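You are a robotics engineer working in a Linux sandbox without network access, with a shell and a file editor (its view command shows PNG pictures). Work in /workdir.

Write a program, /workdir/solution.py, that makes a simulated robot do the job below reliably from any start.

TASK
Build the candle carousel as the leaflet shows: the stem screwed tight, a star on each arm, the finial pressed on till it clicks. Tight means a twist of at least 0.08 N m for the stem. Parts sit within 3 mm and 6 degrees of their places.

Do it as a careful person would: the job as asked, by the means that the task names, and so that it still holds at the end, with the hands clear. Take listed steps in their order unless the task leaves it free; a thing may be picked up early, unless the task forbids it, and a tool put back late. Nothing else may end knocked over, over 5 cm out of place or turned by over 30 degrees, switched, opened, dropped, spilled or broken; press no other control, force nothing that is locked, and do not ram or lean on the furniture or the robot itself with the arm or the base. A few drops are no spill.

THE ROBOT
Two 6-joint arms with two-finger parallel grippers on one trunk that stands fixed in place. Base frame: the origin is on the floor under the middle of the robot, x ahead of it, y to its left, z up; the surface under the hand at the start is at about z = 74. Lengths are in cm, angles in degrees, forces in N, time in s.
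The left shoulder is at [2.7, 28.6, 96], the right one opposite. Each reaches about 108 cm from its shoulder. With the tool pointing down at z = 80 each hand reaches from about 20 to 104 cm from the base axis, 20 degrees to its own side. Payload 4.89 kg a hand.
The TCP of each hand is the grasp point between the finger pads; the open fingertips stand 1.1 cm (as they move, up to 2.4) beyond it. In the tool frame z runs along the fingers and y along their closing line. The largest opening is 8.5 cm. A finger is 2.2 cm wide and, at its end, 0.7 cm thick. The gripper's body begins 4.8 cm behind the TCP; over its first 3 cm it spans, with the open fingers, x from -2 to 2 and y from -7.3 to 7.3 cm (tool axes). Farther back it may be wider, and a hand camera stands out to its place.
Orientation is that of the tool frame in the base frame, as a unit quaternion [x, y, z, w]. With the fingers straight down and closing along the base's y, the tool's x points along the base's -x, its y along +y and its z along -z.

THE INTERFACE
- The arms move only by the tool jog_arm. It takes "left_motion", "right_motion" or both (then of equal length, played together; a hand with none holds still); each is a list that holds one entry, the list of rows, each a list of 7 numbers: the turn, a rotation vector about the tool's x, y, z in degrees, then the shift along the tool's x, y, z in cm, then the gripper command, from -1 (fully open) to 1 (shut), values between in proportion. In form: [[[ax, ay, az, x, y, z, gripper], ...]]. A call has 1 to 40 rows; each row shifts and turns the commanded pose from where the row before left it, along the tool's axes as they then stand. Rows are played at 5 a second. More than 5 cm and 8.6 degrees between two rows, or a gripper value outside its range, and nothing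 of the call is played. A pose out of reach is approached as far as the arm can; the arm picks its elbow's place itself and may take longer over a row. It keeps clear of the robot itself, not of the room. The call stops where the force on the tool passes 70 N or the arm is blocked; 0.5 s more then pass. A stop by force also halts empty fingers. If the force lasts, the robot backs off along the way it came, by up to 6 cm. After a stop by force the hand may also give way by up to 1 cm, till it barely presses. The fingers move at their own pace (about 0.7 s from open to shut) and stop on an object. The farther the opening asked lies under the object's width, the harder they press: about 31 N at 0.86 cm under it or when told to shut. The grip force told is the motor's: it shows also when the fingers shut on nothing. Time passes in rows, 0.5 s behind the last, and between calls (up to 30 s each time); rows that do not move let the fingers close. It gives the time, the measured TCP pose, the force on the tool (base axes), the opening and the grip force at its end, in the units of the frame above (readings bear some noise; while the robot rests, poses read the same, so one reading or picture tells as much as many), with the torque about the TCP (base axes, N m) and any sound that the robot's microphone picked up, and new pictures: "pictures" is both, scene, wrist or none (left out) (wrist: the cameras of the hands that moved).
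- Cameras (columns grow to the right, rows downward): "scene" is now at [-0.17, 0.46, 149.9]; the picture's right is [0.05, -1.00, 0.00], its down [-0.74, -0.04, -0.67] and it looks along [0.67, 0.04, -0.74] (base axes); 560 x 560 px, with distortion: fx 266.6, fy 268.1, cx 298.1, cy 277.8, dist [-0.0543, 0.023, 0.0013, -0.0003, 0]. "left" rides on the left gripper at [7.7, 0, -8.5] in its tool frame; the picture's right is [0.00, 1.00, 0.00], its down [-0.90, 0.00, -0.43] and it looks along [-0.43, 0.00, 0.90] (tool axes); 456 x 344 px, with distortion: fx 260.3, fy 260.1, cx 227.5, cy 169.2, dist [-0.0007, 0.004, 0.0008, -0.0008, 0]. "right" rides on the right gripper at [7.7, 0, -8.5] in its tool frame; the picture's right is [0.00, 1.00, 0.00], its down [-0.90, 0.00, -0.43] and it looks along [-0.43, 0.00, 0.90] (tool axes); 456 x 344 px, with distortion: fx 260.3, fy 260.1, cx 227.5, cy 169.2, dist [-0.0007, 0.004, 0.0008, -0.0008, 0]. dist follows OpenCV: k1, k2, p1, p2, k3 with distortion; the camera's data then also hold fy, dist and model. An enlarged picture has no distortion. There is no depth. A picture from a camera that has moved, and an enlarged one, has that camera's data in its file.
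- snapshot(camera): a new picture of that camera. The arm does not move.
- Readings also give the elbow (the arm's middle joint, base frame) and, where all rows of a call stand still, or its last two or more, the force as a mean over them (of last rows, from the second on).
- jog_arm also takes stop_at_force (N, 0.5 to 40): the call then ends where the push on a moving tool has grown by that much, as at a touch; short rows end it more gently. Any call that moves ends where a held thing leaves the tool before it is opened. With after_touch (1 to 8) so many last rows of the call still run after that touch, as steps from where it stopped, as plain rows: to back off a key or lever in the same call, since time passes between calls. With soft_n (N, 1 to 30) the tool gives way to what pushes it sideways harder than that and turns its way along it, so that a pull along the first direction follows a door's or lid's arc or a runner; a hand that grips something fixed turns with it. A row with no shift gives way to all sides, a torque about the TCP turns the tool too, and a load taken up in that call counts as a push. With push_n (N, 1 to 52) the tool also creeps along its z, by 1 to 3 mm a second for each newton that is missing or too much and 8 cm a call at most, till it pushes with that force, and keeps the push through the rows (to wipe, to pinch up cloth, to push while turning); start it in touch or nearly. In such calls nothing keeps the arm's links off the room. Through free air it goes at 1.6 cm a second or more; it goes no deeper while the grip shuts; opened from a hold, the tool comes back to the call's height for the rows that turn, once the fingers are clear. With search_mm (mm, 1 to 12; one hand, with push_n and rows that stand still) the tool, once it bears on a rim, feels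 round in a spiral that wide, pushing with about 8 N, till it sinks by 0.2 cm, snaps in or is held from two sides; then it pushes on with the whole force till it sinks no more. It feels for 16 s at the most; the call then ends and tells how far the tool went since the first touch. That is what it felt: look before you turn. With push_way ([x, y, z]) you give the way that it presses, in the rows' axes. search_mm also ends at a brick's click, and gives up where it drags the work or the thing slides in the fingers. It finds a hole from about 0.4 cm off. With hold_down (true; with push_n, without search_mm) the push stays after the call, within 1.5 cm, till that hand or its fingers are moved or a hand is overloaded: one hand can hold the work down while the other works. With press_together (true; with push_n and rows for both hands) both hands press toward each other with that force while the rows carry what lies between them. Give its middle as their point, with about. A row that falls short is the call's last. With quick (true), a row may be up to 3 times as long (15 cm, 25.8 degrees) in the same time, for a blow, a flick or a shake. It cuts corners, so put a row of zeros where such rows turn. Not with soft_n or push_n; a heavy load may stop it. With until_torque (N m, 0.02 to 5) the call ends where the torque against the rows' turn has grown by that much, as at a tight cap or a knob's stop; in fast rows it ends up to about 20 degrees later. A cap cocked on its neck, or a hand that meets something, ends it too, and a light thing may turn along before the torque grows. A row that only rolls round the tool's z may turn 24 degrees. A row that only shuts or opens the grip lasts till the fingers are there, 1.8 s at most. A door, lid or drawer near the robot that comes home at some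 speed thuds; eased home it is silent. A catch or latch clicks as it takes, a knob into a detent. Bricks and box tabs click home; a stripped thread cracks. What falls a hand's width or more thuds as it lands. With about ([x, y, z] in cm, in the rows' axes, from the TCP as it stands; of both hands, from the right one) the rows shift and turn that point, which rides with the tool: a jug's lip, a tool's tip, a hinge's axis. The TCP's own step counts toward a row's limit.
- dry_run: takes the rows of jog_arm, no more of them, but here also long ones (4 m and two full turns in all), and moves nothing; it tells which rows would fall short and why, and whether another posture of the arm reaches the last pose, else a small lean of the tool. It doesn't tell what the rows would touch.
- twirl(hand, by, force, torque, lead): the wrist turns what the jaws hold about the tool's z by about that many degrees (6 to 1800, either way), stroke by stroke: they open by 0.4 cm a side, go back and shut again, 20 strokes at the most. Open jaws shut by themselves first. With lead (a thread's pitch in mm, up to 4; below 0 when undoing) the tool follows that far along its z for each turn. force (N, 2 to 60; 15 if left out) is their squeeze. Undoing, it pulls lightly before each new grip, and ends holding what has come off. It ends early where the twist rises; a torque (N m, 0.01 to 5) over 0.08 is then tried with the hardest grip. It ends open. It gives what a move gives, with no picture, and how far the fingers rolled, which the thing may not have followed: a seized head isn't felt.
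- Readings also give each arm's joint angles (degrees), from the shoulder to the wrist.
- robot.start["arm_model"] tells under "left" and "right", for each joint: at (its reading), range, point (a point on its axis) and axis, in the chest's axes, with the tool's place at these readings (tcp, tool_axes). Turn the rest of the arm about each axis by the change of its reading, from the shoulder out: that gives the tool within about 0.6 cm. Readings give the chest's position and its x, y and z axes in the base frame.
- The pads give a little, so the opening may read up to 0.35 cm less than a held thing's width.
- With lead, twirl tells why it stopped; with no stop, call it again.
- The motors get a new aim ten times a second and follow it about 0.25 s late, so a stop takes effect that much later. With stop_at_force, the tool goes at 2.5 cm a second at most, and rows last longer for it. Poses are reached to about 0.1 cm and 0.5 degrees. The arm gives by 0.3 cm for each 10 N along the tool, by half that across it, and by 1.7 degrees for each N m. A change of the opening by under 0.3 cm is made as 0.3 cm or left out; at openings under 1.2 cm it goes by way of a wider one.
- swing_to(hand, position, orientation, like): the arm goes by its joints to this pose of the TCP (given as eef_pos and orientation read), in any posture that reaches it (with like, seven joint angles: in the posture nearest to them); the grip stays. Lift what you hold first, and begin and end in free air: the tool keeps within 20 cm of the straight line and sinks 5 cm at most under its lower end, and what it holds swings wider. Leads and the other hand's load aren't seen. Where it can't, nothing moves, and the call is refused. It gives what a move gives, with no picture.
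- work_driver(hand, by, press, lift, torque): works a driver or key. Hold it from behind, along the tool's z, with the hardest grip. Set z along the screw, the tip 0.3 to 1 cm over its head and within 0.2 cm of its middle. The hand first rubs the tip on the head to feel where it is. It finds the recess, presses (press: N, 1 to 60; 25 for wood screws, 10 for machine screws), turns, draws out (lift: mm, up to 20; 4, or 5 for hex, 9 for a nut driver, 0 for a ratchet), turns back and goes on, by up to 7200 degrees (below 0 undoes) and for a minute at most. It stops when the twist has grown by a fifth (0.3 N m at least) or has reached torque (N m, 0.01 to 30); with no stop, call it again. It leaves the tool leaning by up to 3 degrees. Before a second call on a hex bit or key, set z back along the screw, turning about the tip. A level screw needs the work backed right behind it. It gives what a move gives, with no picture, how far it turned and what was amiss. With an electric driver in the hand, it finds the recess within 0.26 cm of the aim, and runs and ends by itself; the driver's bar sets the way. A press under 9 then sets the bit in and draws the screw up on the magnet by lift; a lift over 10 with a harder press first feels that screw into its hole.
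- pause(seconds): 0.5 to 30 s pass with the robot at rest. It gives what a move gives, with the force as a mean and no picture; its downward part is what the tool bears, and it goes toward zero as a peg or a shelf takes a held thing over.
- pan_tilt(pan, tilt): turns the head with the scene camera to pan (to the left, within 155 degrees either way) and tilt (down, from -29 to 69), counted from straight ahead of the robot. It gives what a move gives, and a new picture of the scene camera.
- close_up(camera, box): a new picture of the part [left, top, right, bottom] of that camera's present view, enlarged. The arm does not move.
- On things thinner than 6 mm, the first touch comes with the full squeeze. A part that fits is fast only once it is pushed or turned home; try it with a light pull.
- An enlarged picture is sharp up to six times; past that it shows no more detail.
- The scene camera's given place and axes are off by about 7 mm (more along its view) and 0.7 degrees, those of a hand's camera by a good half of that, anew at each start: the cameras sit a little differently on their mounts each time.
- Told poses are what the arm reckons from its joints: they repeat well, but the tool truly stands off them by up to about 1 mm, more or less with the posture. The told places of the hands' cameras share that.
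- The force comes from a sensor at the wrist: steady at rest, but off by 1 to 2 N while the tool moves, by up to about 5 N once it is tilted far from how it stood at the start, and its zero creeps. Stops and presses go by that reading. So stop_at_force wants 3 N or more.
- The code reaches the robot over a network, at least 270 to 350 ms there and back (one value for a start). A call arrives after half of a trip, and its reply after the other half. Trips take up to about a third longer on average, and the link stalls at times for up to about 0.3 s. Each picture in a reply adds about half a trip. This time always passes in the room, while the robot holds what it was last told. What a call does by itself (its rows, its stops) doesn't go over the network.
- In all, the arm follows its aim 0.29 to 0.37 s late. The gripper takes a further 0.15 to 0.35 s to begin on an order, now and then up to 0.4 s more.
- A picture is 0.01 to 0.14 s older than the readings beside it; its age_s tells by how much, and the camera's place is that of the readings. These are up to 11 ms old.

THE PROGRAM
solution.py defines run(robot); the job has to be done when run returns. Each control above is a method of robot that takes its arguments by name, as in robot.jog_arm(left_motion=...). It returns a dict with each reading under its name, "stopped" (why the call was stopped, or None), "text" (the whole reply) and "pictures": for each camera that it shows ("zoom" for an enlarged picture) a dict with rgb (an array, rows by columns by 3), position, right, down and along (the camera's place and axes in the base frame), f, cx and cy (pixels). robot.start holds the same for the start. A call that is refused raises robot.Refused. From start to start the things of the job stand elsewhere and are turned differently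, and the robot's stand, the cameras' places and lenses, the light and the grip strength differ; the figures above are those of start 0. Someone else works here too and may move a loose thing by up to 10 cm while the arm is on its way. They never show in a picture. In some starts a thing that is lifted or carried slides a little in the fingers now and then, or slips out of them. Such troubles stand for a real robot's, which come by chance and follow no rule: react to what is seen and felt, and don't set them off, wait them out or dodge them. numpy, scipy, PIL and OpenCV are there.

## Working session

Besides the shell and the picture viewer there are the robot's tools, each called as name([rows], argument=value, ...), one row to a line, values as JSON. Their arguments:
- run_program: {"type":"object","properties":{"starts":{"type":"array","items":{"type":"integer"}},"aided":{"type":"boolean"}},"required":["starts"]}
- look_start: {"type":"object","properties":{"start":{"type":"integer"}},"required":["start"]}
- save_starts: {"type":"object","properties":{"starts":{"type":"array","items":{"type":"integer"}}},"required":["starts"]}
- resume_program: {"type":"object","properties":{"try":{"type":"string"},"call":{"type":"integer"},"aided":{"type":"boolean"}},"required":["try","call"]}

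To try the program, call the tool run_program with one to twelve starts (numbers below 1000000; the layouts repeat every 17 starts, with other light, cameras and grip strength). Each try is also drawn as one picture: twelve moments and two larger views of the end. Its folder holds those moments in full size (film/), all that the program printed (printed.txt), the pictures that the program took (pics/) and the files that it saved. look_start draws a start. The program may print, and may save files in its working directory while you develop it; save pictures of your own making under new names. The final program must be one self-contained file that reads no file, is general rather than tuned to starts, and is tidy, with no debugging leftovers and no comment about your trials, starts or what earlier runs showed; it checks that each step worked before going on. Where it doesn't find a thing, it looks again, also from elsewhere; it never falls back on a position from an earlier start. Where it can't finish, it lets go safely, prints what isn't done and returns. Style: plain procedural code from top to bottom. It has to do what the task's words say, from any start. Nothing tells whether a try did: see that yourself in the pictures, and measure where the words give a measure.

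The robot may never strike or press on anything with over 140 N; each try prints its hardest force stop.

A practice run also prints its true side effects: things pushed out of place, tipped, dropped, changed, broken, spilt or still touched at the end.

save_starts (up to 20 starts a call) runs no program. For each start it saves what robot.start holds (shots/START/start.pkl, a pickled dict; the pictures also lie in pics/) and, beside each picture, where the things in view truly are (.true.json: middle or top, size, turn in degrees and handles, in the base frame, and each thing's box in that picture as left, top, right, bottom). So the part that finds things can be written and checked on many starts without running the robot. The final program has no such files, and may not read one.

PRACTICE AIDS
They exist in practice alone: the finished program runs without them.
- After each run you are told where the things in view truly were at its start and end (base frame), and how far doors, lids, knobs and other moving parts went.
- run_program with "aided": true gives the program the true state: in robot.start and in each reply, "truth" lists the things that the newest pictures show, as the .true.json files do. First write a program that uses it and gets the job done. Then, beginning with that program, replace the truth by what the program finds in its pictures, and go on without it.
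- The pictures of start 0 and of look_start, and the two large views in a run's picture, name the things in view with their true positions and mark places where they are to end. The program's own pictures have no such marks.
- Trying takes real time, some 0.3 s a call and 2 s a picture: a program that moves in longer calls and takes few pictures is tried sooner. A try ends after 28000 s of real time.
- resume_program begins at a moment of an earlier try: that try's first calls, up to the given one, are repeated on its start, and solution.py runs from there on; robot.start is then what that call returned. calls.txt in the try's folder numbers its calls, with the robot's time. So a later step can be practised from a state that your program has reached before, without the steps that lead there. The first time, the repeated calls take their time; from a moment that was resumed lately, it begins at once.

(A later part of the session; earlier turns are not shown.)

```bash
cd /workdir && cat src/30_edges.py src/40_colour.py
```

```text
# ---------------------------------------------------------------- matching shapes to pictures


def make_view(picture, camera):
    """A picture with its camera's pose, its colour gradients and what blocks its sight."""
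    rgb = picture["rgb"].astype(np.float32)
    grey = rgb.mean(axis=2)
    planes = np.dstack([grey, 0.7 * (rgb[..., 0] - rgb[..., 2]), 0.7 * (rgb[..., 0] - rgb[..., 1])])
    planes = cv2.GaussianBlur(planes, (0, 0), 1.0)
    scale = 8 * (cv2.GaussianBlur(grey, (0, 0), 8) + 25)[..., None]
    return {"rgb": rgb, "camera": camera, "f": picture["f"], "middle": np.array([picture["cx"], picture["cy"]]),
            "gx": cv2.Sobel(planes, cv2.CV_32F, 1, 0) / scale, "gy": cv2.Sobel(planes, cv2.CV_32F, 0, 1) / scale,
            "boxes": [], "screens": []}


def project(view, points):
    local = (np.asarray(points, float) - view["camera"][:3, 3]) @ view["camera"][:3, :3]
    return view["middle"] + view["f"] * local[..., :2] / np.maximum(local[..., 2:], 0.5)


def sample(image, pixels):
    pixels = pixels.astype(np.float32)
    return cv2.remap(image, pixels[..., 0], pixels[..., 1], cv2.INTER_LINEAR)


def behind_solids(points, eye, pose, solids):
    """Which points the solids of a shape at this pose hide from the eye."""
    x, y, inner, outer, low, high = np.array(solids, float).reshape(-1, 6).T[:, :, None]
    points, eye = carry(inv(pose), points), carry(inv(pose), eye)
    px, py, (dx, dy, dz) = points[:, 0] - x, points[:, 1] - y, (eye - points + 1e-9).T

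    def stretch_within(radius):
        a, b = dx ** 2 + dy ** 2, px * dx + py * dy
        root = np.sqrt(np.maximum(b ** 2 - a * (px ** 2 + py ** 2 - radius ** 2), 0))
        return (-b - root) / a, (-b + root) / a

    faces = (low + 0.012 - points[:, 2]) / dz, (high - 0.012 - points[:, 2]) / dz
    wall, hole = stretch_within(outer - 0.012), stretch_within(inner)
    enter = np.maximum(np.maximum(np.minimum(*faces), wall[0]), 0.003)
    leave = np.minimum(np.minimum(np.maximum(*faces), wall[1]), 1.0)
    return ((enter < leave) & ((enter < hole[0]) | (leave > hole[1]))).any(axis=0)


def behind_boxes(points, eye, pose, boxes):
    """Which points these boxes, each two opposite corners in the frame pose, hide from the eye."""
    points, eye = carry(inv(pose), points), carry(inv(pose), eye)
    faces = (np.array(boxes)[:, :, None] - points) / (eye - points + 1e-9)
    enter, leave = faces.min(axis=1).max(axis=-1), faces.max(axis=1).min(axis=-1)
    return (np.maximum(enter, 0.003) < np.minimum(leave, 1.0)).any(axis=0)


def outline(shape, pose, view, spacing=5.0):
    """The visible edges of a shape: points in its own frame, their pixels and their normals."""
    eye = carry(inv(pose), view["camera"][:3, 3])
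    step = spacing * norm(eye - shape["middle"]) / view["f"]
    points, ways, lines = [], [], list(shape["lines"])
    for x, y, z, radius in shape["rings"]:
        count = max(6, int(2 * np.pi * radius / step))
        angles = np.arange(count) * 2 * np.pi / count
        cos, sin = np.cos(angles), np.sin(angles)
        points.append(np.column_stack([x + radius * cos, y + radius * sin, z + 0 * cos]))
        ways.append(np.column_stack([-sin, cos, 0 * cos]))
    for x, y, z0, r0, z1, r1 in shape["walls"]:
        cosine = (r0 + (r1 - r0) * (eye[2] - z0) / (z1 - z0)) / max(flat_distance(eye, (x, y)), 1e-6)
        for side in (-1, 1) if abs(cosine) < 1 else ():
            out = heading(azimuth(eye - [x, y, 0]) + side * np.degrees(np.arccos(cosine)))
            lines.append((r0 * out + [x, y, z0], r1 * out + [x, y, z1]))
    for start, end in lines:
        along = np.subtract(end, start)
        count = max(1, int(norm(along) / step))
        points.append(start + np.outer((np.arange(count) + 0.5) / count, along))
        ways.append(np.tile(along / norm(along), (count, 1)))
    points, ways = np.vstack(points), np.vstack(ways)
    placed, eye = carry(pose, points), view["camera"][:3, 3]
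    pixels = project(view, placed)
    tangents = project(view, carry(pose, points + 0.01 * ways)) - pixels
    normals = tangents[:, ::-1] * [-1, 1] / (norm(tangents, axis=1, keepdims=True) + 1e-9)
    keep = ((pixels > 4) & (pixels < np.array(view["rgb"].shape[1::-1]) - 5)).all(axis=1)
    for where, solids in [(pose, shape["solids"])] + view["screens"]:
        keep[keep] = ~behind_solids(placed[keep], eye, where, solids)
    for where, boxes in view["boxes"]:
        keep[keep] = ~behind_boxes(placed[keep], eye, where, boxes)
    return points[keep], pixels[keep], normals[keep]


def edge_strength(gx, gy, nx, ny):
    """How fast the colour changes along a normal, and how much faster than across it."""
    along, across = norm(gx * nx + gy * ny, axis=-1), norm(gy * nx - gx * ny, axis=-1)
    return along, np.maximum(along - across - 0.004, 0)


def nearest_edges(view, pixels, normals, reach):
    """For each outline point the offset along its normal to the likeliest edge, and its weight."""
    offsets = np.arange(-2.5 * reach - 1, 2.5 * reach + 1.01, 0.5 if reach < 3 else 1.0)
    spots = pixels[:, None] + normals[:, None] * offsets[:, None]
    tangents = (normals[:, ::-1] * [1, -1])[:, None]
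    gx, gy = (sum(sample(view[key], spots + k * tangents) for k in (-1.5, 0, 1.5)) / 3 for key in ("gx", "gy"))
    along, clear = edge_strength(gx, gy, normals[:, :1, None], normals[:, 1:, None])
    before, here, after = along[:, :-2], along[:, 1:-1], along[:, 2:]
    weights = ((here >= before) & (here > after)) * (clear / (clear + 0.02))[:, 1:-1]
    fine = 0.5 * (offsets[1] - offsets[0]) * (after - before) / np.maximum(2 * here - before - after, 1e-9)
    best = np.argmax(weights * np.exp(-0.5 * (offsets[1:-1] / reach) ** 2), axis=1)
    rows = np.arange(len(pixels))
    return offsets[1:-1][best] + np.clip(fine[rows, best], -1, 1), weights[rows, best]


def support(shape, pose, view):
    """The share of a shape's outline that a view bears out, from 0 to 1."""
    _, pixels, normals = outline(shape, pose, view)
    if len(pixels) == 0:
        return 0.0
    offsets, weights = nearest_edges(view, pixels, normals, 1.2)
    return float(np.sum(weights * np.exp(-0.5 * (offsets / 1.2) ** 2)) / (len(pixels) + 10))


def refine(pairs, prior, about, slack, shift=(0, 0, 0), reaches=(5, 3.5, 2.5, 1.7, 1.2, 1.2)):
    """Fit one pose to (shape, view) pairs, beginning at the prior plus a shift.

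    slack tells how far the pose may be off the prior along and about the axes of the frame about."""
    slack = np.maximum(np.array(slack, float), 1e-4)
    change = np.concatenate([about[:3, :3].T @ shift, np.zeros(3)])
    for reach in reaches:
        pose = moved(prior, about, change)
        nudged = [moved(prior, about, change + 0.01 * unit) for unit in np.eye(6)]
        slopes, offsets, weights = [np.zeros((0, 6))], [[]], [[]]
        for shape, view in pairs:
            points, pixels, normals = outline(shape, pose, view, 3.0 + 1.5 * reach)
            if len(points) >= 10:
                offset, weight = nearest_edges(view, pixels, normals, reach)
                slopes.append(np.column_stack([((project(view, carry(other, points)) - pixels) * normals).sum(axis=1)
                                               for other in nudged]) / 0.01)
                offsets.append(offset)
                weights.append(weight * min(1.0, 100 / len(points)))
        slopes, offsets, weights = np.vstack(slopes), np.concatenate(offsets), np.concatenate(weights)
        step = np.zeros(6)
        for _ in range(6):
            trust = weights / (1 + ((offsets - slopes @ step) / (0.7 * reach)) ** 2) ** 2
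            step = np.linalg.solve((slopes.T * trust) @ slopes + np.diag(slack ** -2),
                                   slopes.T @ (trust * offsets) - change / slack ** 2)
        change = change + step
    return moved(prior, about, change)


def coarse_edges(view):
    """For each of twelve directions a half-size, padded map of where such edges are."""
    if "coarse" not in view:
        view["coarse"] = []
        for angle in np.arange(12) * np.pi / 12:
            clear = edge_strength(view["gx"], view["gy"], float(np.cos(angle)), float(np.sin(angle)))[1]
            strong = cv2.dilate(cv2.blur(clear / (clear + 0.03), (2, 2)), np.ones((4, 4), np.uint8))[::2, ::2]
            view["coarse"].append(np.pad(cv2.blur(strong, (2, 2)) - 0.6 * cv2.blur(strong, (13, 13)), 120))
    return view["coarse"]


def best_slide(shape, pose, view, reach):
    """How well a shape fits when slid across the view by up to reach, and that slide."""
    camera, maps = view["camera"], coarse_edges(view)
    pixel = 2 * (carry(pose, shape["middle"]) - camera[:3, 3]) @ camera[:3, 2] / view["f"]
    span = int(np.clip(reach / pixel, 1, 120))
    _, pixels, normals = outline(shape, pose, view, 10.0)
    ways = np.round(np.arctan2(normals[:, 1], normals[:, 0]) * 12 / np.pi).astype(int) % 12
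    total = np.zeros((2 * span + 1, 2 * span + 1), np.float32)
    for (u, v), way in zip(np.round(pixels / 2).astype(int) + 120, ways):
        total += maps[way][v - span:v + span + 1, u - span:u + span + 1]
    _, score, _, spot = cv2.minMaxLoc(total)
    return score / (len(pixels) + 10), camera[:3, :2] @ (np.array(spot) - span) * pixel


def match(shape, view, guesses, reach, about, slack, tries=3):
    """The pose near one of the guesses that a view bears out best, and its support."""
    slides = sorted(((*best_slide(shape, guess, view, reach), guess) for guess in guesses), key=lambda s: -s[0])
    starts = [(guesses[0], np.zeros(3))] + [(guess, shift) for _, shift, guess in slides[:tries]]
    poses = [refine([(shape, view)], guess, guess @ about, slack, shift) for guess, shift in starts]
    return max(((pose, support(shape, pose, view)) for pose in poses), key=lambda fit: fit[1])


# ---------------------------------------------------------------- spotting things by colour
# A chart is the table seen from above, at some height, in cells of CELL cm.

CELL = 0.4
CHART = np.stack(np.meshgrid(np.arange(50, 112, CELL), np.arange(-66, 60, CELL), indexing="ij"), axis=-1)


def colours(view):
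    """How much each pixel looks like each material."""
    red, green, blue = np.moveaxis(np.log(cv2.GaussianBlur(view["rgb"], (0, 0), 0.7) + 4), 2, 0)
    ruddy, yellow = red - green, green - blue

    def rising(value, low, high):
        return np.clip((value - low) / (high - low), 0, 1)

    table = rising(-ruddy - yellow, 0.12, 0.26)
    return {"table": table, "other": 1 - table,
            "wax": rising(ruddy, 0.45, 0.75) * rising(-yellow, -0.4, -0.25),
            "brass": rising(yellow, 0.42, 0.68),
            "warm": rising(yellow, 0.0, 0.35),
            "wood": rising(yellow, 0.1, 0.24) * rising(-yellow, -0.7, -0.55)}


def chart(view, material, height):
    if (material, height) not in view["charts"]:
        places = np.dstack([CHART, np.full(CHART.shape[:2], TABLE + height)])
        view["charts"][material, height] = sample(view["colours"][material], project(view, places))
    return view["charts"][material, height]


def paint_out(views, points):
    """Take a thing that has been found out of the views, so that it is not taken for another."""
    for view in views:
        hull = cv2.convexHull(np.round(np.clip(project(view, points), -2000, 2000)).astype(np.int32))
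        for material in ("wax", "brass", "warm"):
            cv2.fillConvexPoly(view["colours"][material], hull, 0)
            cv2.polylines(view["colours"][material], [hull], True, 0, 5)
        view["charts"] = {}


def circle(radius, height, angles=range(0, 360, 30)):
    return [radius * heading(angle) + height * UP for angle in angles]


def patterns():
    """For each thing groups of (weight, material, points) that add up to about 1 where it stands."""
    plank = [(x, y, 0.7) for x in (-3, 0, 3) for y in np.linspace(-10.4, 10.4, 8)]
    border = [(x, y, 0.7) for x in (-4.6, 4.6) for y in range(-9, 10, 6)] + [(0, y, 0.7) for y in (-12, 12)] * 4
    arms = [point for radius in np.arange(0.5, 6.6, 0.75) for point in circle(radius, 1.5, (0, 120, 240))]
    gaps = [point for radius in (2, 4, 6) for point in circle(radius, 1.5, (25, 95, 145, 215, 265, 335))]
    shaft = [point for height in (1.5, 3, 5, 7, 9, 10.8) for point in circle(0.3, height, (90, 270))]
    beside = [point for height in (3, 5, 7, 9, 10.8) for point in circle(1.8, height, (90, 270))]
    return {
        "base": [(1, "brass", circle(6.8, 0.5) + circle(3, 0.5, range(0, 360, 60))), (-1, "brass", circle(8.0, 0.5))],
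        "tea light": [(1, "wax", circle(1.3, 1.4)), (-1, "wax", circle(2.5, 1.4))],
        "stem": [(0.6, "brass", shaft), (-0.6, "brass", beside),
                 (0.5, "brass", circle(0.8, 1.5)), (-0.5, "brass", circle(1.8, 1.5))],
        "crown": [(1, "brass", arms), (-1, "brass", gaps)],
        "fan": [(1.2, "brass", circle(2, 1.8) + circle(4.2, 1.8, range(0, 360, 20))), (-1.2, "brass", circle(5.6, 1.8))],
        "finial": [(1, "warm", circle(0.3, 0.6, (90, 270)) + circle(0.3, 1.4, (90, 270))),
                   (-1.5, "other", circle(2.2, 1.0) + circle(3.0, 1.0))],
        "stand": [(1, "wood", plank), (-1, "brass", plank), (-1, "warm", border)],
    }


def spot(views, pattern, yaws, allowed):
    """The likeliest pose on the table of a pattern among the allowed cells, or None."""
    best = (0.3, None)
    for view in views:
        for yaw in yaws:
            score = np.zeros(CHART.shape[:2], np.float32)
            for weight, material, points in pattern:
                for x, y, height in np.array(points) @ turn([0, 0, yaw]).T:
                    cells = -round(x / CELL), -round(y / CELL)
                    score += weight / len(points) * np.roll(chart(view, material, round(height, 1)), cells, (0, 1))
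            _, top, _, (column, row) = cv2.minMaxLoc(cv2.GaussianBlur(score, (0, 0), 0.5) * allowed)
            if top > best[0]:
                best = (top, upright([*CHART[row, column], TABLE], yaw))
    return best[1]


def bare_table(views):
    """The cells where some view shows the bare table."""
    return cv2.medianBlur(np.max([chart(view, "table", 0.0) for view in views], axis=0), 3) > 0.5


def table_top(views):
    """The cells well inside the table top, with the gaps closed that things on it leave."""
    disc = cv2.getStructuringElement(cv2.MORPH_ELLIPSE, (61, 61))
    closed = cv2.morphologyEx(np.pad(bare_table(views), 35).astype(np.uint8), cv2.MORPH_CLOSE, disc)
    return cv2.erode(closed, np.ones((5, 5), np.uint8))[35:-35, 35:-35]
```

```bash
cd /workdir && cat src/50_arms.py src/60_look.py
```

```text
# ---------------------------------------------------------------- moving the arms

DOWN = np.diag([-1.0, 1.0, -1.0])
OPEN = 8.5
TOOL_LENGTH = 24.2
SIDE = {"left": 1, "right": -1}


def call(control, **arguments):
    reply = getattr(STATE["robot"], control)(**arguments)
    if "left_eef_pos" in reply:
        STATE["reading"] = reply
    return reply


def tool(hand):
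    reading = STATE["reading"]
    return frame(reading[hand + "_eef_pos"], Rotation.from_quat(reading[hand + "_orientation"]).as_matrix())


def opening(hand):
    return STATE["reading"][hand + "_finger_gap"]


def tool_axes(yaw, lean):
    """Fingers down, leaning forward by lean, with the camera behind them; yaw tells where forward is."""
    return turn([0, 0, yaw]) @ turn([0, -lean, 0]) @ DOWN


def arm_plane(hand, pose):
    """The bearing of the arm at a tool pose, and the wrist's distance along it and over the shoulder."""
    wrist = pose[:3, 3] - TOOL_LENGTH * pose[:3, 2] - [6.0, 42.0 * SIDE[hand], 96.0]
    distance = max(norm(wrist[:2]), 14.0)
    bearing = azimuth(wrist) + SIDE[hand] * np.degrees(np.arcsin(13.3 / distance))
    return bearing, np.sqrt(distance ** 2 - 13.3 ** 2), wrist[2]


def attitude(hand, pose):
    """The tool's swing away from straight down (x, y), and its roll from the arm's bearing."""
    axis = np.cross(-UP, pose[:3, 2])
    swing = axis / (norm(axis) + 1e-9) * np.degrees(np.arctan2(norm(axis), -pose[2, 2]))
    yaw = yaw_of(turn(-swing) @ pose[:3, :3] @ DOWN)
    return np.array([swing[0], swing[1], wrap(yaw - arm_plane(hand, pose)[0])])


def in_reach(hand, pose):
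    bearing, distance, height = arm_plane(hand, pose)
    link = np.cross(pose[:3, 2], heading(bearing + 90))
    link = 10 * link / norm(link)
    stretch = np.hypot(distance - link @ heading(bearing), height - link[2])
    return stretch < 80.3 and abs(attitude(hand, pose)[2]) < 166


def way(hand, start, goal, step=4.5):
    """Poses on the straight way to a goal, along which the wrist never rolls through its stop."""
    ends = np.array([attitude(hand, pose) + [0, 0, arm_plane(hand, pose)[0]] for pose in (start, goal)])
    shift = goal[:3, 3] - start[:3, 3]
    count = int(max(1, np.ceil(norm(shift) / step), np.ceil(norm(ends[1] - ends[0]) / 7.8)))
    poses = []
    for share in np.arange(1, count + 1) / count:
        x, y, yaw = ends[0] + share * (ends[1] - ends[0])
        poses.append(frame(start[:3, 3] + share * shift, turn([x, y, 0]) @ tool_axes(yaw, 0)))
    return poses


def follow(hand, poses, **options):
    """Take the tool through these poses; tells whether it got through without being stopped."""
    steps = [inv(before) @ after for before, after in zip([tool(hand)] + poses, poses + poses[-1:])]
    grip = 1 - 2 * STATE["asked"][hand] / OPEN
    rows = [[*map(float, turn_vector(step[:3, :3])), *map(float, step[:3, 3]), grip] for step in steps]
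    for first in range(0, len(rows), 40):
        if call("jog_arm", **{hand + "_motion": [rows[first:first + 40]]}, **options)["stopped"]:
            return False
    return True


def move(hand, goal, step=4.5, **options):
    return follow(hand, way(hand, tool(hand), goal, step), **options)


def lift(hand, height, step=2.0):
    return move(hand, shifted(tool(hand), height * UP), step)


def set_fingers(hand, gap):
    STATE["asked"][hand] = min(gap, OPEN)
    call("jog_arm", **{hand + "_motion": [[[0.0] * 6 + [1 - 2 * STATE["asked"][hand] / OPEN]]]})


def home_in(hand, goal, point=(0, 0, 0)):
    """Bring a point of the tool exactly over its place at the goal.

    The big joints move in steps of a millimetre, so the last bit is made up by the wrist."""
    for _ in range(4):
        now = tool(hand)
        miss = carry(goal, point) - carry(now, point)
        if norm(miss) > 0.16 or norm(turn_vector(now[:3, :3].T @ goal[:3, :3])) > 0.8:
            move(hand, goal, 1.0)
        elif norm(miss[:2]) > 0.025:
            wrist = now @ frame((0, 0, -TOOL_LENGTH))
            swing = np.degrees(np.cross(UP, now[:3, :3].T @ (miss * [1, 1, 0]))) / (TOOL_LENGTH + point[2])
            follow(hand, [moved(now, wrist, np.concatenate([np.zeros(3), swing]))])
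        else:
            return


def hand_body(gap):
    """Balls (x, y, z, radius) in the tool frame that enclose the hand at an opening."""
    tip, half = fingertip(gap), gap / 2
    finger = [(-0.6, half + 0.35, tip - 0.5, 0.55), (0.6, half + 0.35, tip - 0.5, 0.55),
              (0, half + 0.7, tip - 2.2, 1.2), (0, half + 1.2, tip - 4.6, 1.9), (0, half / 2 + 3.4, -6.5, 2.1)]
    palm = [(0, 0, -10, 4.0), (0, 0, -15, 4.5), (0, 0, -24, 6.5), (4.5, 0, -10.5, 2.5), (8.2, 0, -9.8, 2.8)]
    return np.array(palm + [(x, side * y, z, radius) for x, y, z, radius in finger for side in (-1, 1)])


def obstacles(clear_of=None):
    """The things on the table as drums (x, y, radius, top), save those that stand at clear_of."""
    drums = []
    for kind, pose in STATE["loose"] + carousel():
        points = extent(kind, pose)
        middle = points.mean(axis=0)
        radius = norm(points[:, :2] - middle[:2], axis=1).max()
        if clear_of is None or flat_distance(middle, clear_of) > radius:
            drums.append((middle[0], middle[1], radius, points[:, 2].max()))
    return np.array(drums + [(0, 0, 1000, TABLE)])


def clearance(pose, balls, drums):
    """The least gap between balls that ride with the tool and the drums."""
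    centres, radii = carry(pose, balls[:, :3])[:, None], balls[:, 3:]
    beside = norm(centres[..., :2] - drums[:, :2], axis=2) - drums[:, 2]
    above = centres[..., 2] - drums[:, 3]
    outside = np.hypot(np.maximum(beside, 0), np.maximum(above, 0))
    return float(np.min(outside - radii))


def travel(hand, goal, gap=None):
    """Go to a goal in free air, rising on the way as far as the hand and its load need."""
    start, drums = tool(hand), obstacles()
    if gap is not None:
        STATE["asked"][hand] = min(gap, OPEN)
    balls = hand_body(max(opening(hand), STATE["asked"][hand]))
    if STATE["held"][hand]:
        balls = np.vstack([balls, np.pad(extent(*STATE["held"][hand]), ((0, 0), (0, 1)))])
    for level in np.arange(min(start[2, 3], goal[2, 3]), 116, 1.5):
        first, last = (shifted(pose, max(0.0, level - pose[2, 3]) * UP) for pose in (start, goal))
        if all(clearance(pose, balls, drums) > 1.5 for pose in way(hand, first, last, 1.5)[:-1]):
            break
    poses = []
    for before, after in ((start, first), (first, last), (last, goal)):
        poses += [] if np.allclose(before, after, atol=1e-3) else way(hand, before, after)
    if poses and not follow(hand, poses) or norm(tool(hand)[:3, 3] - goal[:3, 3]) > 1.0:
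        raise Setback(f"the {hand} hand did not get where it was sent")


def lookouts(hand):
    """Poses from which a hand overlooks the table; it waits at the first."""
    places = [(76, 32, 104, -8, 5), (74, 12, 106, 0, 5), (62, 36, 104, -10, 15), (84, 26, 101, 0, 10)]
    return [frame((x, SIDE[hand] * y, z), tool_axes(SIDE[hand] * yaw, lean)) for x, y, z, yaw, lean in places]


def park(hand):
    travel(hand, lookouts(hand)[0], None if STATE["held"][hand] else OPEN)


def carousel():
    """The kinds and poses of the base and of the parts that are on it."""
    if STATE["base"] is None:
        return []
    return [("base", STATE["base"])] + [(kind, STATE["base"] @ seat) for kind, seat in STATE["built"]]


# ---------------------------------------------------------------- looking with the hand cameras

LOOKS_ALONG = np.array([-0.43, 0.0, 0.903])
NOMINAL_MOUNT = frame((7.7, 0, -8.5), np.column_stack([(0, 1, 0), (-0.903, 0, -0.43), LOOKS_ALONG]))
SEEN = 0.3


def finger_boxes(gap):
    """Boxes in the tool frame that enclose the fingers."""
    tip, half = fingertip(gap), gap / 2
    finger = [((-1.1, half + 0.04, tip - 3.8), (1.12, half + 0.7, tip + 0.02)),
              ((-0.9, half + 0.6, tip - 4.0), (0.9, half + 1.7, tip - 0.8)),
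              ((-2.0, half + 0.04, -12.0), (2.0, half + 3.2, tip - 3.8))]
    return [np.multiply(box, [1, side, 1]) for box in finger for side in (-1, 1)]


def close_up(hand, camera, points, margin):
    """An enlarged view of some points, with a margin round them, from a hand's camera at this pose."""
    wide = STATE["robot"].start["pictures"][hand]
    size = np.array(wide["rgb"].shape[1::-1])
    pixels = project({"camera": camera, "f": wide["f"], "middle": np.array([wide["cx"], wide["cy"]])}, points)
    pad = margin * wide["f"] / norm(np.mean(points, axis=0) - camera[:3, 3])
    low, high = np.clip(pixels.min(axis=0) - pad, 0, size), np.clip(pixels.max(axis=0) + pad, 0, size)
    half = size / 2 * max(1 / 6, *((high - low) / size))
    middle = np.clip((low + high) / 2, half, size - half)
    box = [float(edge) for edge in np.round([*(middle - half), *(middle + half)], 1)]
    return make_view(call("close_up", camera=hand, box=box)["pictures"]["zoom"], camera)


def calibrate(hand):
    """Find how a camera really sits on its hand, from where it sees the open finger pads."""
    pads = [pad_shape(opening(hand), side) for side in (-1, 1)]
    wide = make_view(call("snapshot", camera=hand)["pictures"][hand], NOMINAL_MOUNT)
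    slack = [1, 1, 1, 0.5, 0.5, 0.5]
    guesses = [frame(depth * LOOKS_ALONG) for depth in spread(1.5, 0.15)]
    rough, _ = match(join(*pads), wide, guesses, 1.6, np.eye(4), slack, tries=6)
    pairs = [(pad, close_up(hand, NOMINAL_MOUNT, carry(rough, pad["points"]), 0.3)) for pad in pads]
    fits = [refine(pairs, frame(rough[:3, 3] + depth * LOOKS_ALONG), np.eye(4), slack) for depth in spread(0.12, 0.06)]
    scores = [min(support(pad, fit, view) for pad, view in pairs) for fit in fits]
    STATE["mount"][hand] = inv(fits[np.argmax(scores)]) @ NOMINAL_MOUNT
    return max(scores) > 0.45


def look(hand, points, margin):
    """An enlarged view of some points that knows what the fingers hide."""
    view = close_up(hand, tool(hand) @ STATE["mount"][hand], points, margin)
    view["boxes"] = [(tool(hand), finger_boxes(opening(hand)))]
    return view


def overlook(hand):
    view = make_view(call("snapshot", camera=hand)["pictures"][hand], tool(hand) @ STATE["mount"][hand])
    return {**view, "colours": colours(view), "charts": {}}


def survey():
    """Spot the things on the table from where the hands are."""
    views, built = [overlook(hand) for hand in HANDS], [kind for kind, _ in STATE["built"]]
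    STATE["bare"], STATE["loose"], allowed = bare_table(views), [], table_top(views)
    for kind, count, yaws in (("stand", 1, range(90, 270, 4)), ("base", 1, [0]), ("tea light", 3, [0]),
                              ("fan", 1, [0]), ("stem", 1, [0]), ("crown", 1, range(0, 120, 6)), ("finial", 1, [0])):
        for _ in range(count - built.count(kind)):
            pose = spot(views, patterns()[kind], yaws, allowed)
            if pose is None:
                break
            if kind == "stand":
                posts = [pose @ frame((0, y, 0)) for y in (7, 0, -7)]
                found = [("post", post) for post in posts] + [("star", post) for post in posts]
            else:
                found = [(kind, pose)]
            for name, place in found:
                STATE["loose"].append((name, shifted(place, PARTS[name]["rest"] * UP)))
                paint_out(views, extent(*STATE["loose"][-1]))


def screens(hand, kind, pose):
    """The solids that may hide a part: those of the carousel and of the hand's load, but not its own."""
    things = carousel()
    if STATE["held"][hand]:
        things.append((STATE["held"][hand][0], tool(hand) @ STATE["held"][hand][1]))
    things = [thing for thing in things if thing[0] != kind or norm(thing[1][:3, 3] - pose[:3, 3]) > 1.5]
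    return [(place, PARTS[name]["shape"]["solids"] + PARTS[name].get("shade", [])) for name, place in things]


def sight(hand, kind, guess, reach, spin=0.0, tilt=0.3):
    """Measure a part that is within reach of a guess and turned by up to spin; None if it isn't there."""
    part = PARTS[kind]
    points = np.vstack([extent(kind, spun(guess, yaw)) for yaw in (-spin, 0, spin)])
    view = look(hand, points, reach + 0.4)
    view["screens"] = screens(hand, kind, guess)
    away = heading(azimuth(guess[:3, 3] - view["camera"][:3, 3]))
    guesses = [shifted(spun(guess, yaw), step * away)
               for yaw in spread(min(spin, part["period"] / 2), 4) for step in spread(reach, 0.6)]
    slack = [2, 2, 0.15, tilt, tilt, 5 if part["period"] else 0]
    pose, score = match(part["shape"], view, guesses, reach, frame(part["shape"]["middle"]), slack)
    return pose if score > SEEN else None


def check_grip(hand):
    kind = STATE["held"][hand][0]
    if opening(hand) < 0.5 * PARTS[kind]["width"]:
        STATE["held"][hand] = None
        raise Setback(f"the {kind} slipped out of the fingers")


def measure_load(hand):
    """Measure how the part lies in the fingers now, since it may have slid; returns its pose."""
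    check_grip(hand)
    kind, held = STATE["held"][hand]
    part, pose = PARTS[kind], tool(hand) @ held
    view = look(hand, extent(kind, pose), 0.9)
    view["screens"] = screens(hand, kind, pose)
    closing = pose[:3, :3].T @ tool(hand)[:3, 1]
    about = upright((part["low"] + 0.6) * UP, azimuth(closing) - 90)
    guesses = [shifted(moved(pose, pose @ about, [0, 0, 0, 0, tip, 0]), depth * view["camera"][:3, 2])
               for tip in spread(20, 4) for depth in spread(0.6, 0.3)]
    slack = [1, 0.05, 1, 1, 10, 4 if part["period"] else 0]
    pose, score = match(part["shape"], view, guesses, 0.9, about, slack)
    if score < SEEN:
        raise Setback(f"the {kind} can't be made out in the fingers")
    STATE["held"][hand] = (kind, inv(tool(hand)) @ pose)
    return pose


def seat_of(kind):
    """Where a part that has been put on sits, in the frame of the base; None before that."""
    return next((seat for name, seat in STATE["built"] if name == kind), None)


def note_seat(kind, seat):
    STATE["built"] = [(name, seat if name == kind else old) for name, old in STATE["built"]]


def measure_base(hand):
    """Measure the base again, together with the stem once that is tight; tells whether it is still there."""
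    pose = sight(hand, "base", STATE["base"], 0.6, spin=4, tilt=0.1)
    if pose is None:
        return False
    STATE["base"] = pose
    if STATE["tight"]:
        stem = pose @ seat_of("stem")
        view = look(hand, extent("stem", stem), 0.6)
        view["screens"] = screens(hand, "stem", stem)
        slack = [0.02, 0.02, 0.02, 0.2, 0.2, 0]
        stem = refine([(PARTS["stem"]["shape"], view)], stem, stem, slack, reaches=(3, 2, 1.2, 1.2))
        STATE["base"] = stem @ inv(seat_of("stem"))
    return True


def measure_crown(hand):
    """Measure the crown on the stem, where it spins and rocks freely; tells whether it is still there."""
    pose = sight(hand, "crown", STATE["base"] @ seat_of("crown"), 0.5, spin=60, tilt=3)
    if pose is not None:
        note_seat("crown", inv(STATE["base"]) @ pose)
    return pose is not None
```

```bash
cd /workdir && cat src/70_handle.py src/80_job.py; cat devlog.py mk.sh ld.py
```

```text
# ---------------------------------------------------------------- taking and placing parts


def grasp_pose(kind, yaw, lean):
    """The tool's pose in the frame of a part that it grips."""
    sine, axes = np.sin(np.radians(lean)), tool_axes(yaw, lean)
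    height = PARTS[kind]["low"] + (1.1 - 1.2 * abs(sine)) * abs(sine)
    return frame(height * UP - axes @ (1.2 * sine, 0, fingertip(PARTS[kind]["width"])), axes)


def headroom(kind):
    """How far the hand rises from a grip till its fingertips are clear of the part."""
    return PARTS[kind]["shape"]["points"][:, 2].max() - PARTS[kind]["low"] + 1.0


def strain(hand, kind, pose, grasp, drums):
    """How awkward a grip on a part at this pose is; infinite if the hand has no reach or no room."""
    goal, rise = pose @ grasp, max(headroom(kind), PARTS[kind]["entry"]) + 3.5
    if not (in_reach(hand, goal) and in_reach(hand, shifted(goal, rise * UP))):
        return np.inf
    room = clearance(goal, hand_body(PARTS[kind]["width"] + 1.8), drums[:-1])
    return abs(attitude(hand, goal)[2]) / 90 + 2 * max(0, 1.5 - room) if room > 0.1 else np.inf


def easiest(hand, kind, places, grasp):
    """The least strain of a grip at any of these places, and the index of that place."""
    drums = {tuple(place[:3, 3]): None for place in places}
    drums = {spot: obstacles(spot) for spot in drums}
    return min((strain(hand, kind, place, grasp, drums[tuple(place[:3, 3])]), k) for k, place in enumerate(places))


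def choose_grasp(hand, kind, pose, places=(), leans=(15, 20, 10, 25, 5, 30, 0, 35)):
    """The grip that suits a part both where it is and at one of the places where it is to go."""
    drums, best = obstacles(pose[:3, 3]), (np.inf, None)
    yaws = range(160, 201, 10) if kind == "star" else range(0, 360, 15)
    grasps = [(rank / 4, grasp_pose(kind, yaw, lean)) for rank, lean in enumerate(leans) for yaw in yaws]
    for cost, grasp in sorted(((cost + strain(hand, kind, pose, grasp, drums), grasp) for cost, grasp in grasps),
                              key=lambda option: option[0]):
        if cost < best[0]:
            best = min(best, (cost + (easiest(hand, kind, places, grasp)[0] if places else 0), grasp),
                       key=lambda option: option[0])
    if best[1] is None:
        raise Setback(f"no grip on the {kind} is in reach")
    return best[1]


def forget(kind, pose):
    STATE["loose"] = [thing for thing in STATE["loose"] if thing[0] != kind or thing[1] is not pose]


def find(hand, kind):
    """Go over a loose part and measure it. If it isn't where it was spotted, look again, also from elsewhere."""
    for lookout in [None] + lookouts(hand):
        if lookout is not None:
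            travel(hand, lookout, None if STATE["held"][hand] else OPEN)
            survey()
        for guess in [pose for name, pose in STATE["loose"] if name == kind]:
            try:
                grasp = choose_grasp(hand, kind, guess)
            except Setback:
                continue
            gap = None if STATE["held"][hand] else PARTS[kind]["width"] + 1.8
            travel(hand, shifted(guess @ grasp, (headroom(kind) + 3.5) * UP), gap)
            pose = sight(hand, kind, guess, 1.4, spin=60 if kind in ("base", "fan") else 16)
            forget(kind, guess)
            if pose is not None:
                STATE["loose"].insert(0, (kind, pose))
                return pose
    raise Setback(f"the {kind} was not found")


def take_hold(hand, kind, pose, grasp):
    """Bring the fingers round a part, see that it is still there, and close them on it."""
    width = PARTS[kind]["width"]
    travel(hand, shifted(pose @ grasp, headroom(kind) * UP), width + 1.8)
    seen = sight(hand, kind, pose, 0.6, spin=4) if move(hand, pose @ grasp, 0.5, stop_at_force=5) else None
    if seen is not None:
        home_in(hand, seen @ grasp, (0, 0, fingertip(width)))
        held = inv(tool(hand)) @ seen
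        set_fingers(hand, 0)
        if abs(opening(hand) - width) < 0.3:
            STATE["held"][hand] = (kind, held)
            return
        set_fingers(hand, width + 1.8)
    lift(hand, headroom(kind) + 2)
    raise Setback(f"the {kind} was not where the fingers came down")


def let_go(hand):
    kind = STATE["held"][hand][0]
    STATE["held"][hand] = None
    set_fingers(hand, opening(hand) + 1.0)
    lift(hand, headroom(kind) + 3.0)


def lower(hand, stages, force=4):
    """Go straight down in stages of (depth, step); tells whether the way ended at a touch."""
    poses = [tool(hand)]
    for depth, step in stages:
        poses += way(hand, poses[-1], shifted(poses[-1], -depth * UP), step) if depth > 0 else []
    return not follow(hand, poses[1:], stop_at_force=force)


def is_seated(kind, pose, goal):
    """Whether a part is at its goal, leaving its turn about the upright aside."""
    lowest = -0.9 if kind == "star" else -0.3
    return (flat_distance(pose[:3, 3], goal[:3, 3]) < 0.25 and lowest < pose[2, 3] - goal[2, 3] < 0.25
            and tilt_of(pose) < 5.5)


def put_on(hand, seats):
    """Put the held part on one of its seats and let go; returns the index of the seat."""
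    kind = STATE["held"][hand][0]
    entry = PARTS[kind]["entry"]
    for _ in range(5):
        grasp = inv(STATE["held"][hand][1])
        cost, index = easiest(hand, kind, [STATE["base"] @ seat for seat in seats()], grasp)
        if cost == np.inf:
            break
        travel(hand, shifted(STATE["base"] @ seats()[index], (entry + 3.5) * UP) @ grasp)
        check_grip(hand)
        if not (measure_crown(hand) if kind == "star" else measure_base(hand)):
            find_base(hand)
            continue
        measure_load(hand)
        goal, held = STATE["base"] @ seats()[index], STATE["held"][hand][1]
        start = shifted(goal, (entry + 0.4) * UP) @ inv(held)
        if move(hand, start, 0.5, stop_at_force=5):
            home_in(hand, start, held[:3, 3])
            beyond = 0.9 if kind == "star" else 0.4
            touched = lower(hand, [(0.8, 0.13), (entry - 0.7, 0.35), (min(entry - 0.4, 0.3) + beyond, 0.1)])
            if is_seated(kind, measure_load(hand), goal) and touched:
                let_go(hand)
                return index
        lift(hand, entry + 2, 1.0)
    raise Setback(f"the {kind} would not go on")


def find_base(hand):
    """Find the base anew, wherever it has been moved to."""
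    old = STATE["base"]
    for lookout in [None] * (old is None) + lookouts(hand):
        if lookout is not None:
            travel(hand, lookout)
            survey()
        for guess in [pose for name, pose in STATE["loose"] if name == "base"]:
            forget("base", guess)
            STATE["base"] = upright(guess[:3, 3], 0 if old is None else yaw_of(old))
            bearing = arm_plane(hand, frame(guess[:3, 3], DOWN))[0]
            height = 21 if STATE["built"] else 13
            travel(hand, frame(guess[:3, 3] - 4 * heading(bearing) + height * UP, tool_axes(bearing, 15)))
            pose = sight(hand, "base", STATE["base"], 1.8, spin=60, tilt=0.1)
            if pose is not None:
                STATE["base"] = pose
                return
    raise Setback("the base was not found")


# ---------------------------------------------------------------- the steps of the leaflet

WORK_SPOT = np.array([71.0, -2.0])


def with_retries(step, tries=4):
    for attempt in range(tries):
        try:
            return step()
        except Setback as trouble:
            print(f"Setback: {trouble}.")
            if attempt == tries - 1:
                raise


def free_spot():
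    """The place nearest to the work spot to which the base can be slid in a straight line."""
    start = STATE["base"][:2, 3]
    free = STATE["bare"] | (norm(CHART - start, axis=2) < 9.0)
    room = CELL * cv2.distanceTransform(free.astype(np.uint8), cv2.DIST_L2, 5)
    places = CHART[room > 8.3]
    for place in places[np.argsort(norm(places - WORK_SPOT, axis=1))]:
        cells = np.round((np.linspace(start, place, 30) - CHART[0, 0]) / CELL).astype(int)
        if room[cells[:, 0], cells[:, 1]].min() > 8.0:
            return place
    return start


def bring_base():
    """Slide the base, by its stud, to where both hands can work on it from above."""
    hand = "right"
    find_base(hand)
    start = STATE["base"]
    goal = upright([*free_spot(), start[2, 3]], yaw_of(start))
    if flat_distance(start[:3, 3], goal[:3, 3]) < 3:
        return
    take_hold(hand, "base", start, choose_grasp(hand, "base", start, [goal], leans=(20, 15, 25, 30, 35)))
    raised = shifted(tool(hand), 0.55 * UP)
    over = shifted(raised, goal[:3, 3] - start[:3, 3])
    follow(hand, way(hand, tool(hand), raised, 0.2) + way(hand, raised, over, 1.2)
           + way(hand, over, shifted(over, -0.55 * UP), 0.2))
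    STATE["base"] = upright([*(tool(hand) @ STATE["held"][hand][1])[:2, 3], start[2, 3]], yaw_of(start))
    let_go(hand)
    pose = sight(hand, "base", STATE["base"], 1.0, spin=60, tilt=0.1)
    if pose is None or flat_distance(pose[:3, 3], goal[:3, 3]) > 3:
        raise Setback("the base did not come along")
    STATE["base"] = pose


def install(kind, seats):
    """Fetch a part, put it on one of its seats (in the frame of the base) and see that it sits there."""
    hand = PARTS[kind]["hand"]
    if not STATE["held"][hand]:
        pose = find(hand, kind)
        try:
            take_hold(hand, kind, pose, choose_grasp(hand, kind, pose, [STATE["base"] @ seat for seat in seats()]))
        finally:
            forget(kind, pose)
        lift(hand, 2.2, 0.6)
    index = put_on(hand, seats)
    if kind == "star":
        measure_crown(hand)
    goal = STATE["base"] @ seats()[index]
    pose = sight(hand, kind, goal, 0.6, spin=20, tilt=4)
    if pose is None or not is_seated(kind, pose, goal):
        STATE["loose"] = [(kind, pose)] * (pose is not None) + STATE["loose"]
        raise Setback(f"the {kind} does not sit in its place")
    STATE["built"].append((kind, inv(STATE["base"]) @ pose if PARTS[kind]["period"] else seats()[index]))


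def any_turn(seat, step=15):
    return [spun(seat, yaw) for yaw in range(0, 360, step)]


def place_tea_lights():
    for cup in CUPS:
        with_retries(lambda: install("tea light", lambda: any_turn(cup)))


def screw_stem():
    hand = "left"
    if not measure_base(hand):
        find_base(hand)
    stem = STATE["base"] @ seat_of("stem")
    take_hold(hand, "stem", stem, choose_grasp(hand, "stem", stem, leans=[0]))
    for _ in range(4):
        reason = call("twirl", hand=hand, by=1440, force=15, torque=0.15, lead=1.0)["stopped"]
        if reason:
            break
    let_go(hand)
    if not reason or "torque asked for" not in reason:
        raise Setback("the stem did not tighten")
    note_seat("stem", frame(1.6 * UP))
    STATE["tight"] = True


def free_pins():
    """The seats of the stars that are still missing, under the tips of the crown's pins."""
    pins = [seat_of("crown") @ pin for pin in PINS]
    stars = [seat for kind, seat in STATE["built"] if kind == "star"]
    return [upright(carry(pin, 1.2 * UP) - 1.2 * UP, yaw_of(pin)) for pin in pins]


def hang_stars():
    for pin in range(3):
        with_retries(lambda: install("star", lambda: free_pins()[pin:pin + 1]))


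def press_finial():
    """Press the finial home with the shut fingertips."""
    hand = "right"
    for force in (22, 28, 34):
        if not measure_base(hand):
            find_base(hand)
        tip = carry(STATE["base"] @ seat_of("finial"), 2.6 * UP)
        axes = tool_axes(arm_plane(hand, frame(tip, DOWN))[0], 0)
        over = frame(tip + axes @ (0, 0.35, -fingertip(0) - 0.6), axes)
        travel(hand, shifted(over, 2 * UP), 0)
        home_in(hand, over, (0, 0, fingertip(0)))
        lower(hand, [(0.5, 0.15), (0.4 + 0.035 * force, 0.08)], force)
        clicked = "snap" in STATE["reading"]["text"]
        lift(hand, 4)
        if clicked:
            return
    raise Setback("the finial did not click")


def run(robot):
    STATE.clear()
    STATE.update(robot=robot, reading=robot.start, asked=dict.fromkeys(HANDS, OPEN), held=dict.fromkeys(HANDS),
                 mount={}, loose=[], base=None, built=[], tight=False)
    for hand in HANDS:
        park(hand)
        calibrate(hand)
    survey()
    with_retries(bring_base)
    place_tea_lights()
    if flat_distance(STATE["base"][:3, 3], WORK_SPOT) > 4:
        with_retries(bring_base)
    park("right")
    with_retries(lambda: install("stem", lambda: any_turn(frame(1.9 * UP))))
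    with_retries(screw_stem)
    with_retries(lambda: install("crown", lambda: any_turn(upright(11.6 * UP, 60), 120)))
    park("left")
    hang_stars()
    park("right")
    with_retries(lambda: install("fan", lambda: any_turn(upright(13.4 * UP, yaw_of(seat_of("crown"))))))
    park("left")
    with_retries(lambda: install("finial", lambda: any_turn(frame(16.0 * UP))))
    with_retries(press_finial)
    park("right")


# ======== development wrapper
import pickle as _pk, time as _tm, traceback as _tb, sys as _sys
_REC=dict(calls=[],fits=[]); _LOG=[]
def _say(*a):
    _LOG.append(f"[{len(_REC['calls'])}|{STATE['reading'].get('time')}] "+' '.join(str(x) for x in a))
def _f(v,n=2): return '('+' '.join(f'{x:.{n}f}' for x in np.ravel(v))+')'
def _p(T): return 'None' if T is None else f"{_f(T[:3,3])} yaw {yaw_of(T):.1f} tilt {tilt_of(T):.1f}"
_call=call
def call(control,**a):
    r=_call(control,**a)
    _REC['calls'].append((control,a,r))
    ex=[l[:200] for l in r['text'].split('\n') if not l.startswith(('left_','right_','chest','head','time','left joints','right joints','taken','stopped in row'))]
    if control in('twirl','pause') or (control=='jog_arm' and (r['stopped'] or ex)):
        h=a.get('hand') or ('left' if 'left_motion' in a else 'right')
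        _say('   ',control,h[0],_f(r[h+'_eef_pos']),'F',_f(r[h+'_wrist_force'],1),'gap',r[h+'_finger_gap'],(r['stopped'] or '')[:90],ex or '')
    return r
_match=match
def match(shape,view,guesses,reach,about,slack,tries=3):
    t=_tm.time(); pose,score=_match(shape,view,guesses,reach,about,slack,tries)
    kind=next((k for k,p in PARTS.items() if p['shape'] is shape),'pads')
    _REC['fits'].append(dict(call=len(_REC['calls']),kind=kind,camera=view['camera'],boxes=view['boxes'],screens=view['screens'],guess=guesses[0],pose=pose,score=score,by=_sys._getframe(1).f_code.co_name))
    d=inv(guesses[0])@pose
    _say('  ',_sys._getframe(1).f_code.co_name,kind,f'{score:.2f}',_p(pose),'d',_f(pose[:3,3]-guesses[0][:3,3]),_f(turn_vector(d[:3,:3]),1),f'{_tm.time()-t:.1f}s')
    return pose,score
def _wrap(name,show):
    f0=globals()[name]
    def f(*a,**k):
        r=f0(*a,**k); _say(name,show(r,*a,**k)); return r
    globals()[name]=f
_wrap('survey',lambda r:' '.join(f"{k[:3]}{_f(p[:2,3],1)}" for k,p in STATE['loose'] if k!='post'))
_wrap('calibrate',lambda r,h:f"{h} {r} {_f((inv(NOMINAL_MOUNT)@STATE['mount'][h])[:3,3])}")
_wrap('choose_grasp',lambda r,h,k,p,*a,**kw:f"{k} att {_f(attitude(h,p@r),0)}")
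_wrap('home_in',lambda r,h,g,pt=(0,0,0):f"miss {_f(carry(g,pt)-carry(tool(h),pt),3)}")
_wrap('is_seated',lambda r,k,p,g:f"{k} {r} d {_f(p[:3,3]-g[:3,3])} tilt {tilt_of(p):.1f} dyaw {wrap(yaw_of(p)-yaw_of(g)):.1f}")
_wrap('set_fingers',lambda r,h,g:f"{g:.1f} -> {opening(h)} F{_f(STATE['reading'][h+'_wrist_force'],1)}")
_print=print
def print(*a): _say('PRINT',*a); _print(f"t={STATE['reading'].get('time')}",*a)
_run=run
def run(robot):
    t=_tm.time(); _REC['start']=robot.start
    try: _run(robot)
    except Exception: _say(_tb.format_exc()); _print(_tb.format_exc()[-500:])
    _print(f'real {_tm.time()-t:.0f}s')
    if not hasattr(type(robot),'offline'):
        open('log.txt','w').write('\n'.join(_LOG)+'\n'); _pk.dump(_REC,open('rec.pkl','wb'))
#!/bin/sh
# dev build: sources + logging wrapper;  "./mk.sh final" leaves the wrapper out
cd /workdir; if [ "$1" = final ]; then cat src/*.py > solution.py; else cat src/*.py devlog.py > solution.py; fi; python3 -c "import solution"
"""dev: load the sources into this namespace"""
import glob,pickle,sys,time
from mont import montage
exec(''.join(open(f).read() for f in sorted(glob.glob('/workdir/src/*.py'))))
np.set_printoptions(precision=2,suppress=True,linewidth=170)
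class Fake:
    def __init__(s,rec,k=0): s.start=rec['start']; s.calls=rec['calls']; s.k=k
    def __getattr__(s,name):
        def f(**a):
            c=s.calls[s.k]; s.k+=1
            assert c[0]==name,(s.k,c[0],name)
            return c[2]
        return f
def draw(view,items,scale=1,gain=1.3,flip=True,spacing=4):
    im=cv2.convertScaleAbs(view['rgb'][:,:,::-1],alpha=gain)
    im=cv2.resize(im,None,fx=scale,fy=scale,interpolation=cv2.INTER_CUBIC)
    for k,(m,T) in enumerate(items):
        _,px,n=outline(m,T,view,spacing)
        for p in px:
            q=((p+0.5)*scale-0.5).round().astype(int)
            im[q[1]:q[1]+(2 if scale>1 else 1),q[0]:q[0]+(2 if scale>1 else 1)]=[(0,255,0),(255,0,255),(255,255,0)][k%3]
    return im[::-1,::-1].copy() if flip else im
NAMES={'carousel base':'base','red tea light':'tea light','three-armed crown':'crown','star charm':'star','fan wheel':'fan','stem':'stem','finial':'finial'}
def true_pose(t):
    k=NAMES.get(t['name']); c=np.array(t['centre'],float); y=t['yaw']; z=t['foot_top_z'][0]
    if k=='crown': return k,upright([*(c+1.6*heading(y+90))[:2],z],y+270)
    if k=='star': return k,upright([*(c-0.2*heading(y))[:2],t['foot_top_z'][1]-1.4],y)
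    return k,upright([c[0],c[1],z],y+90)
```

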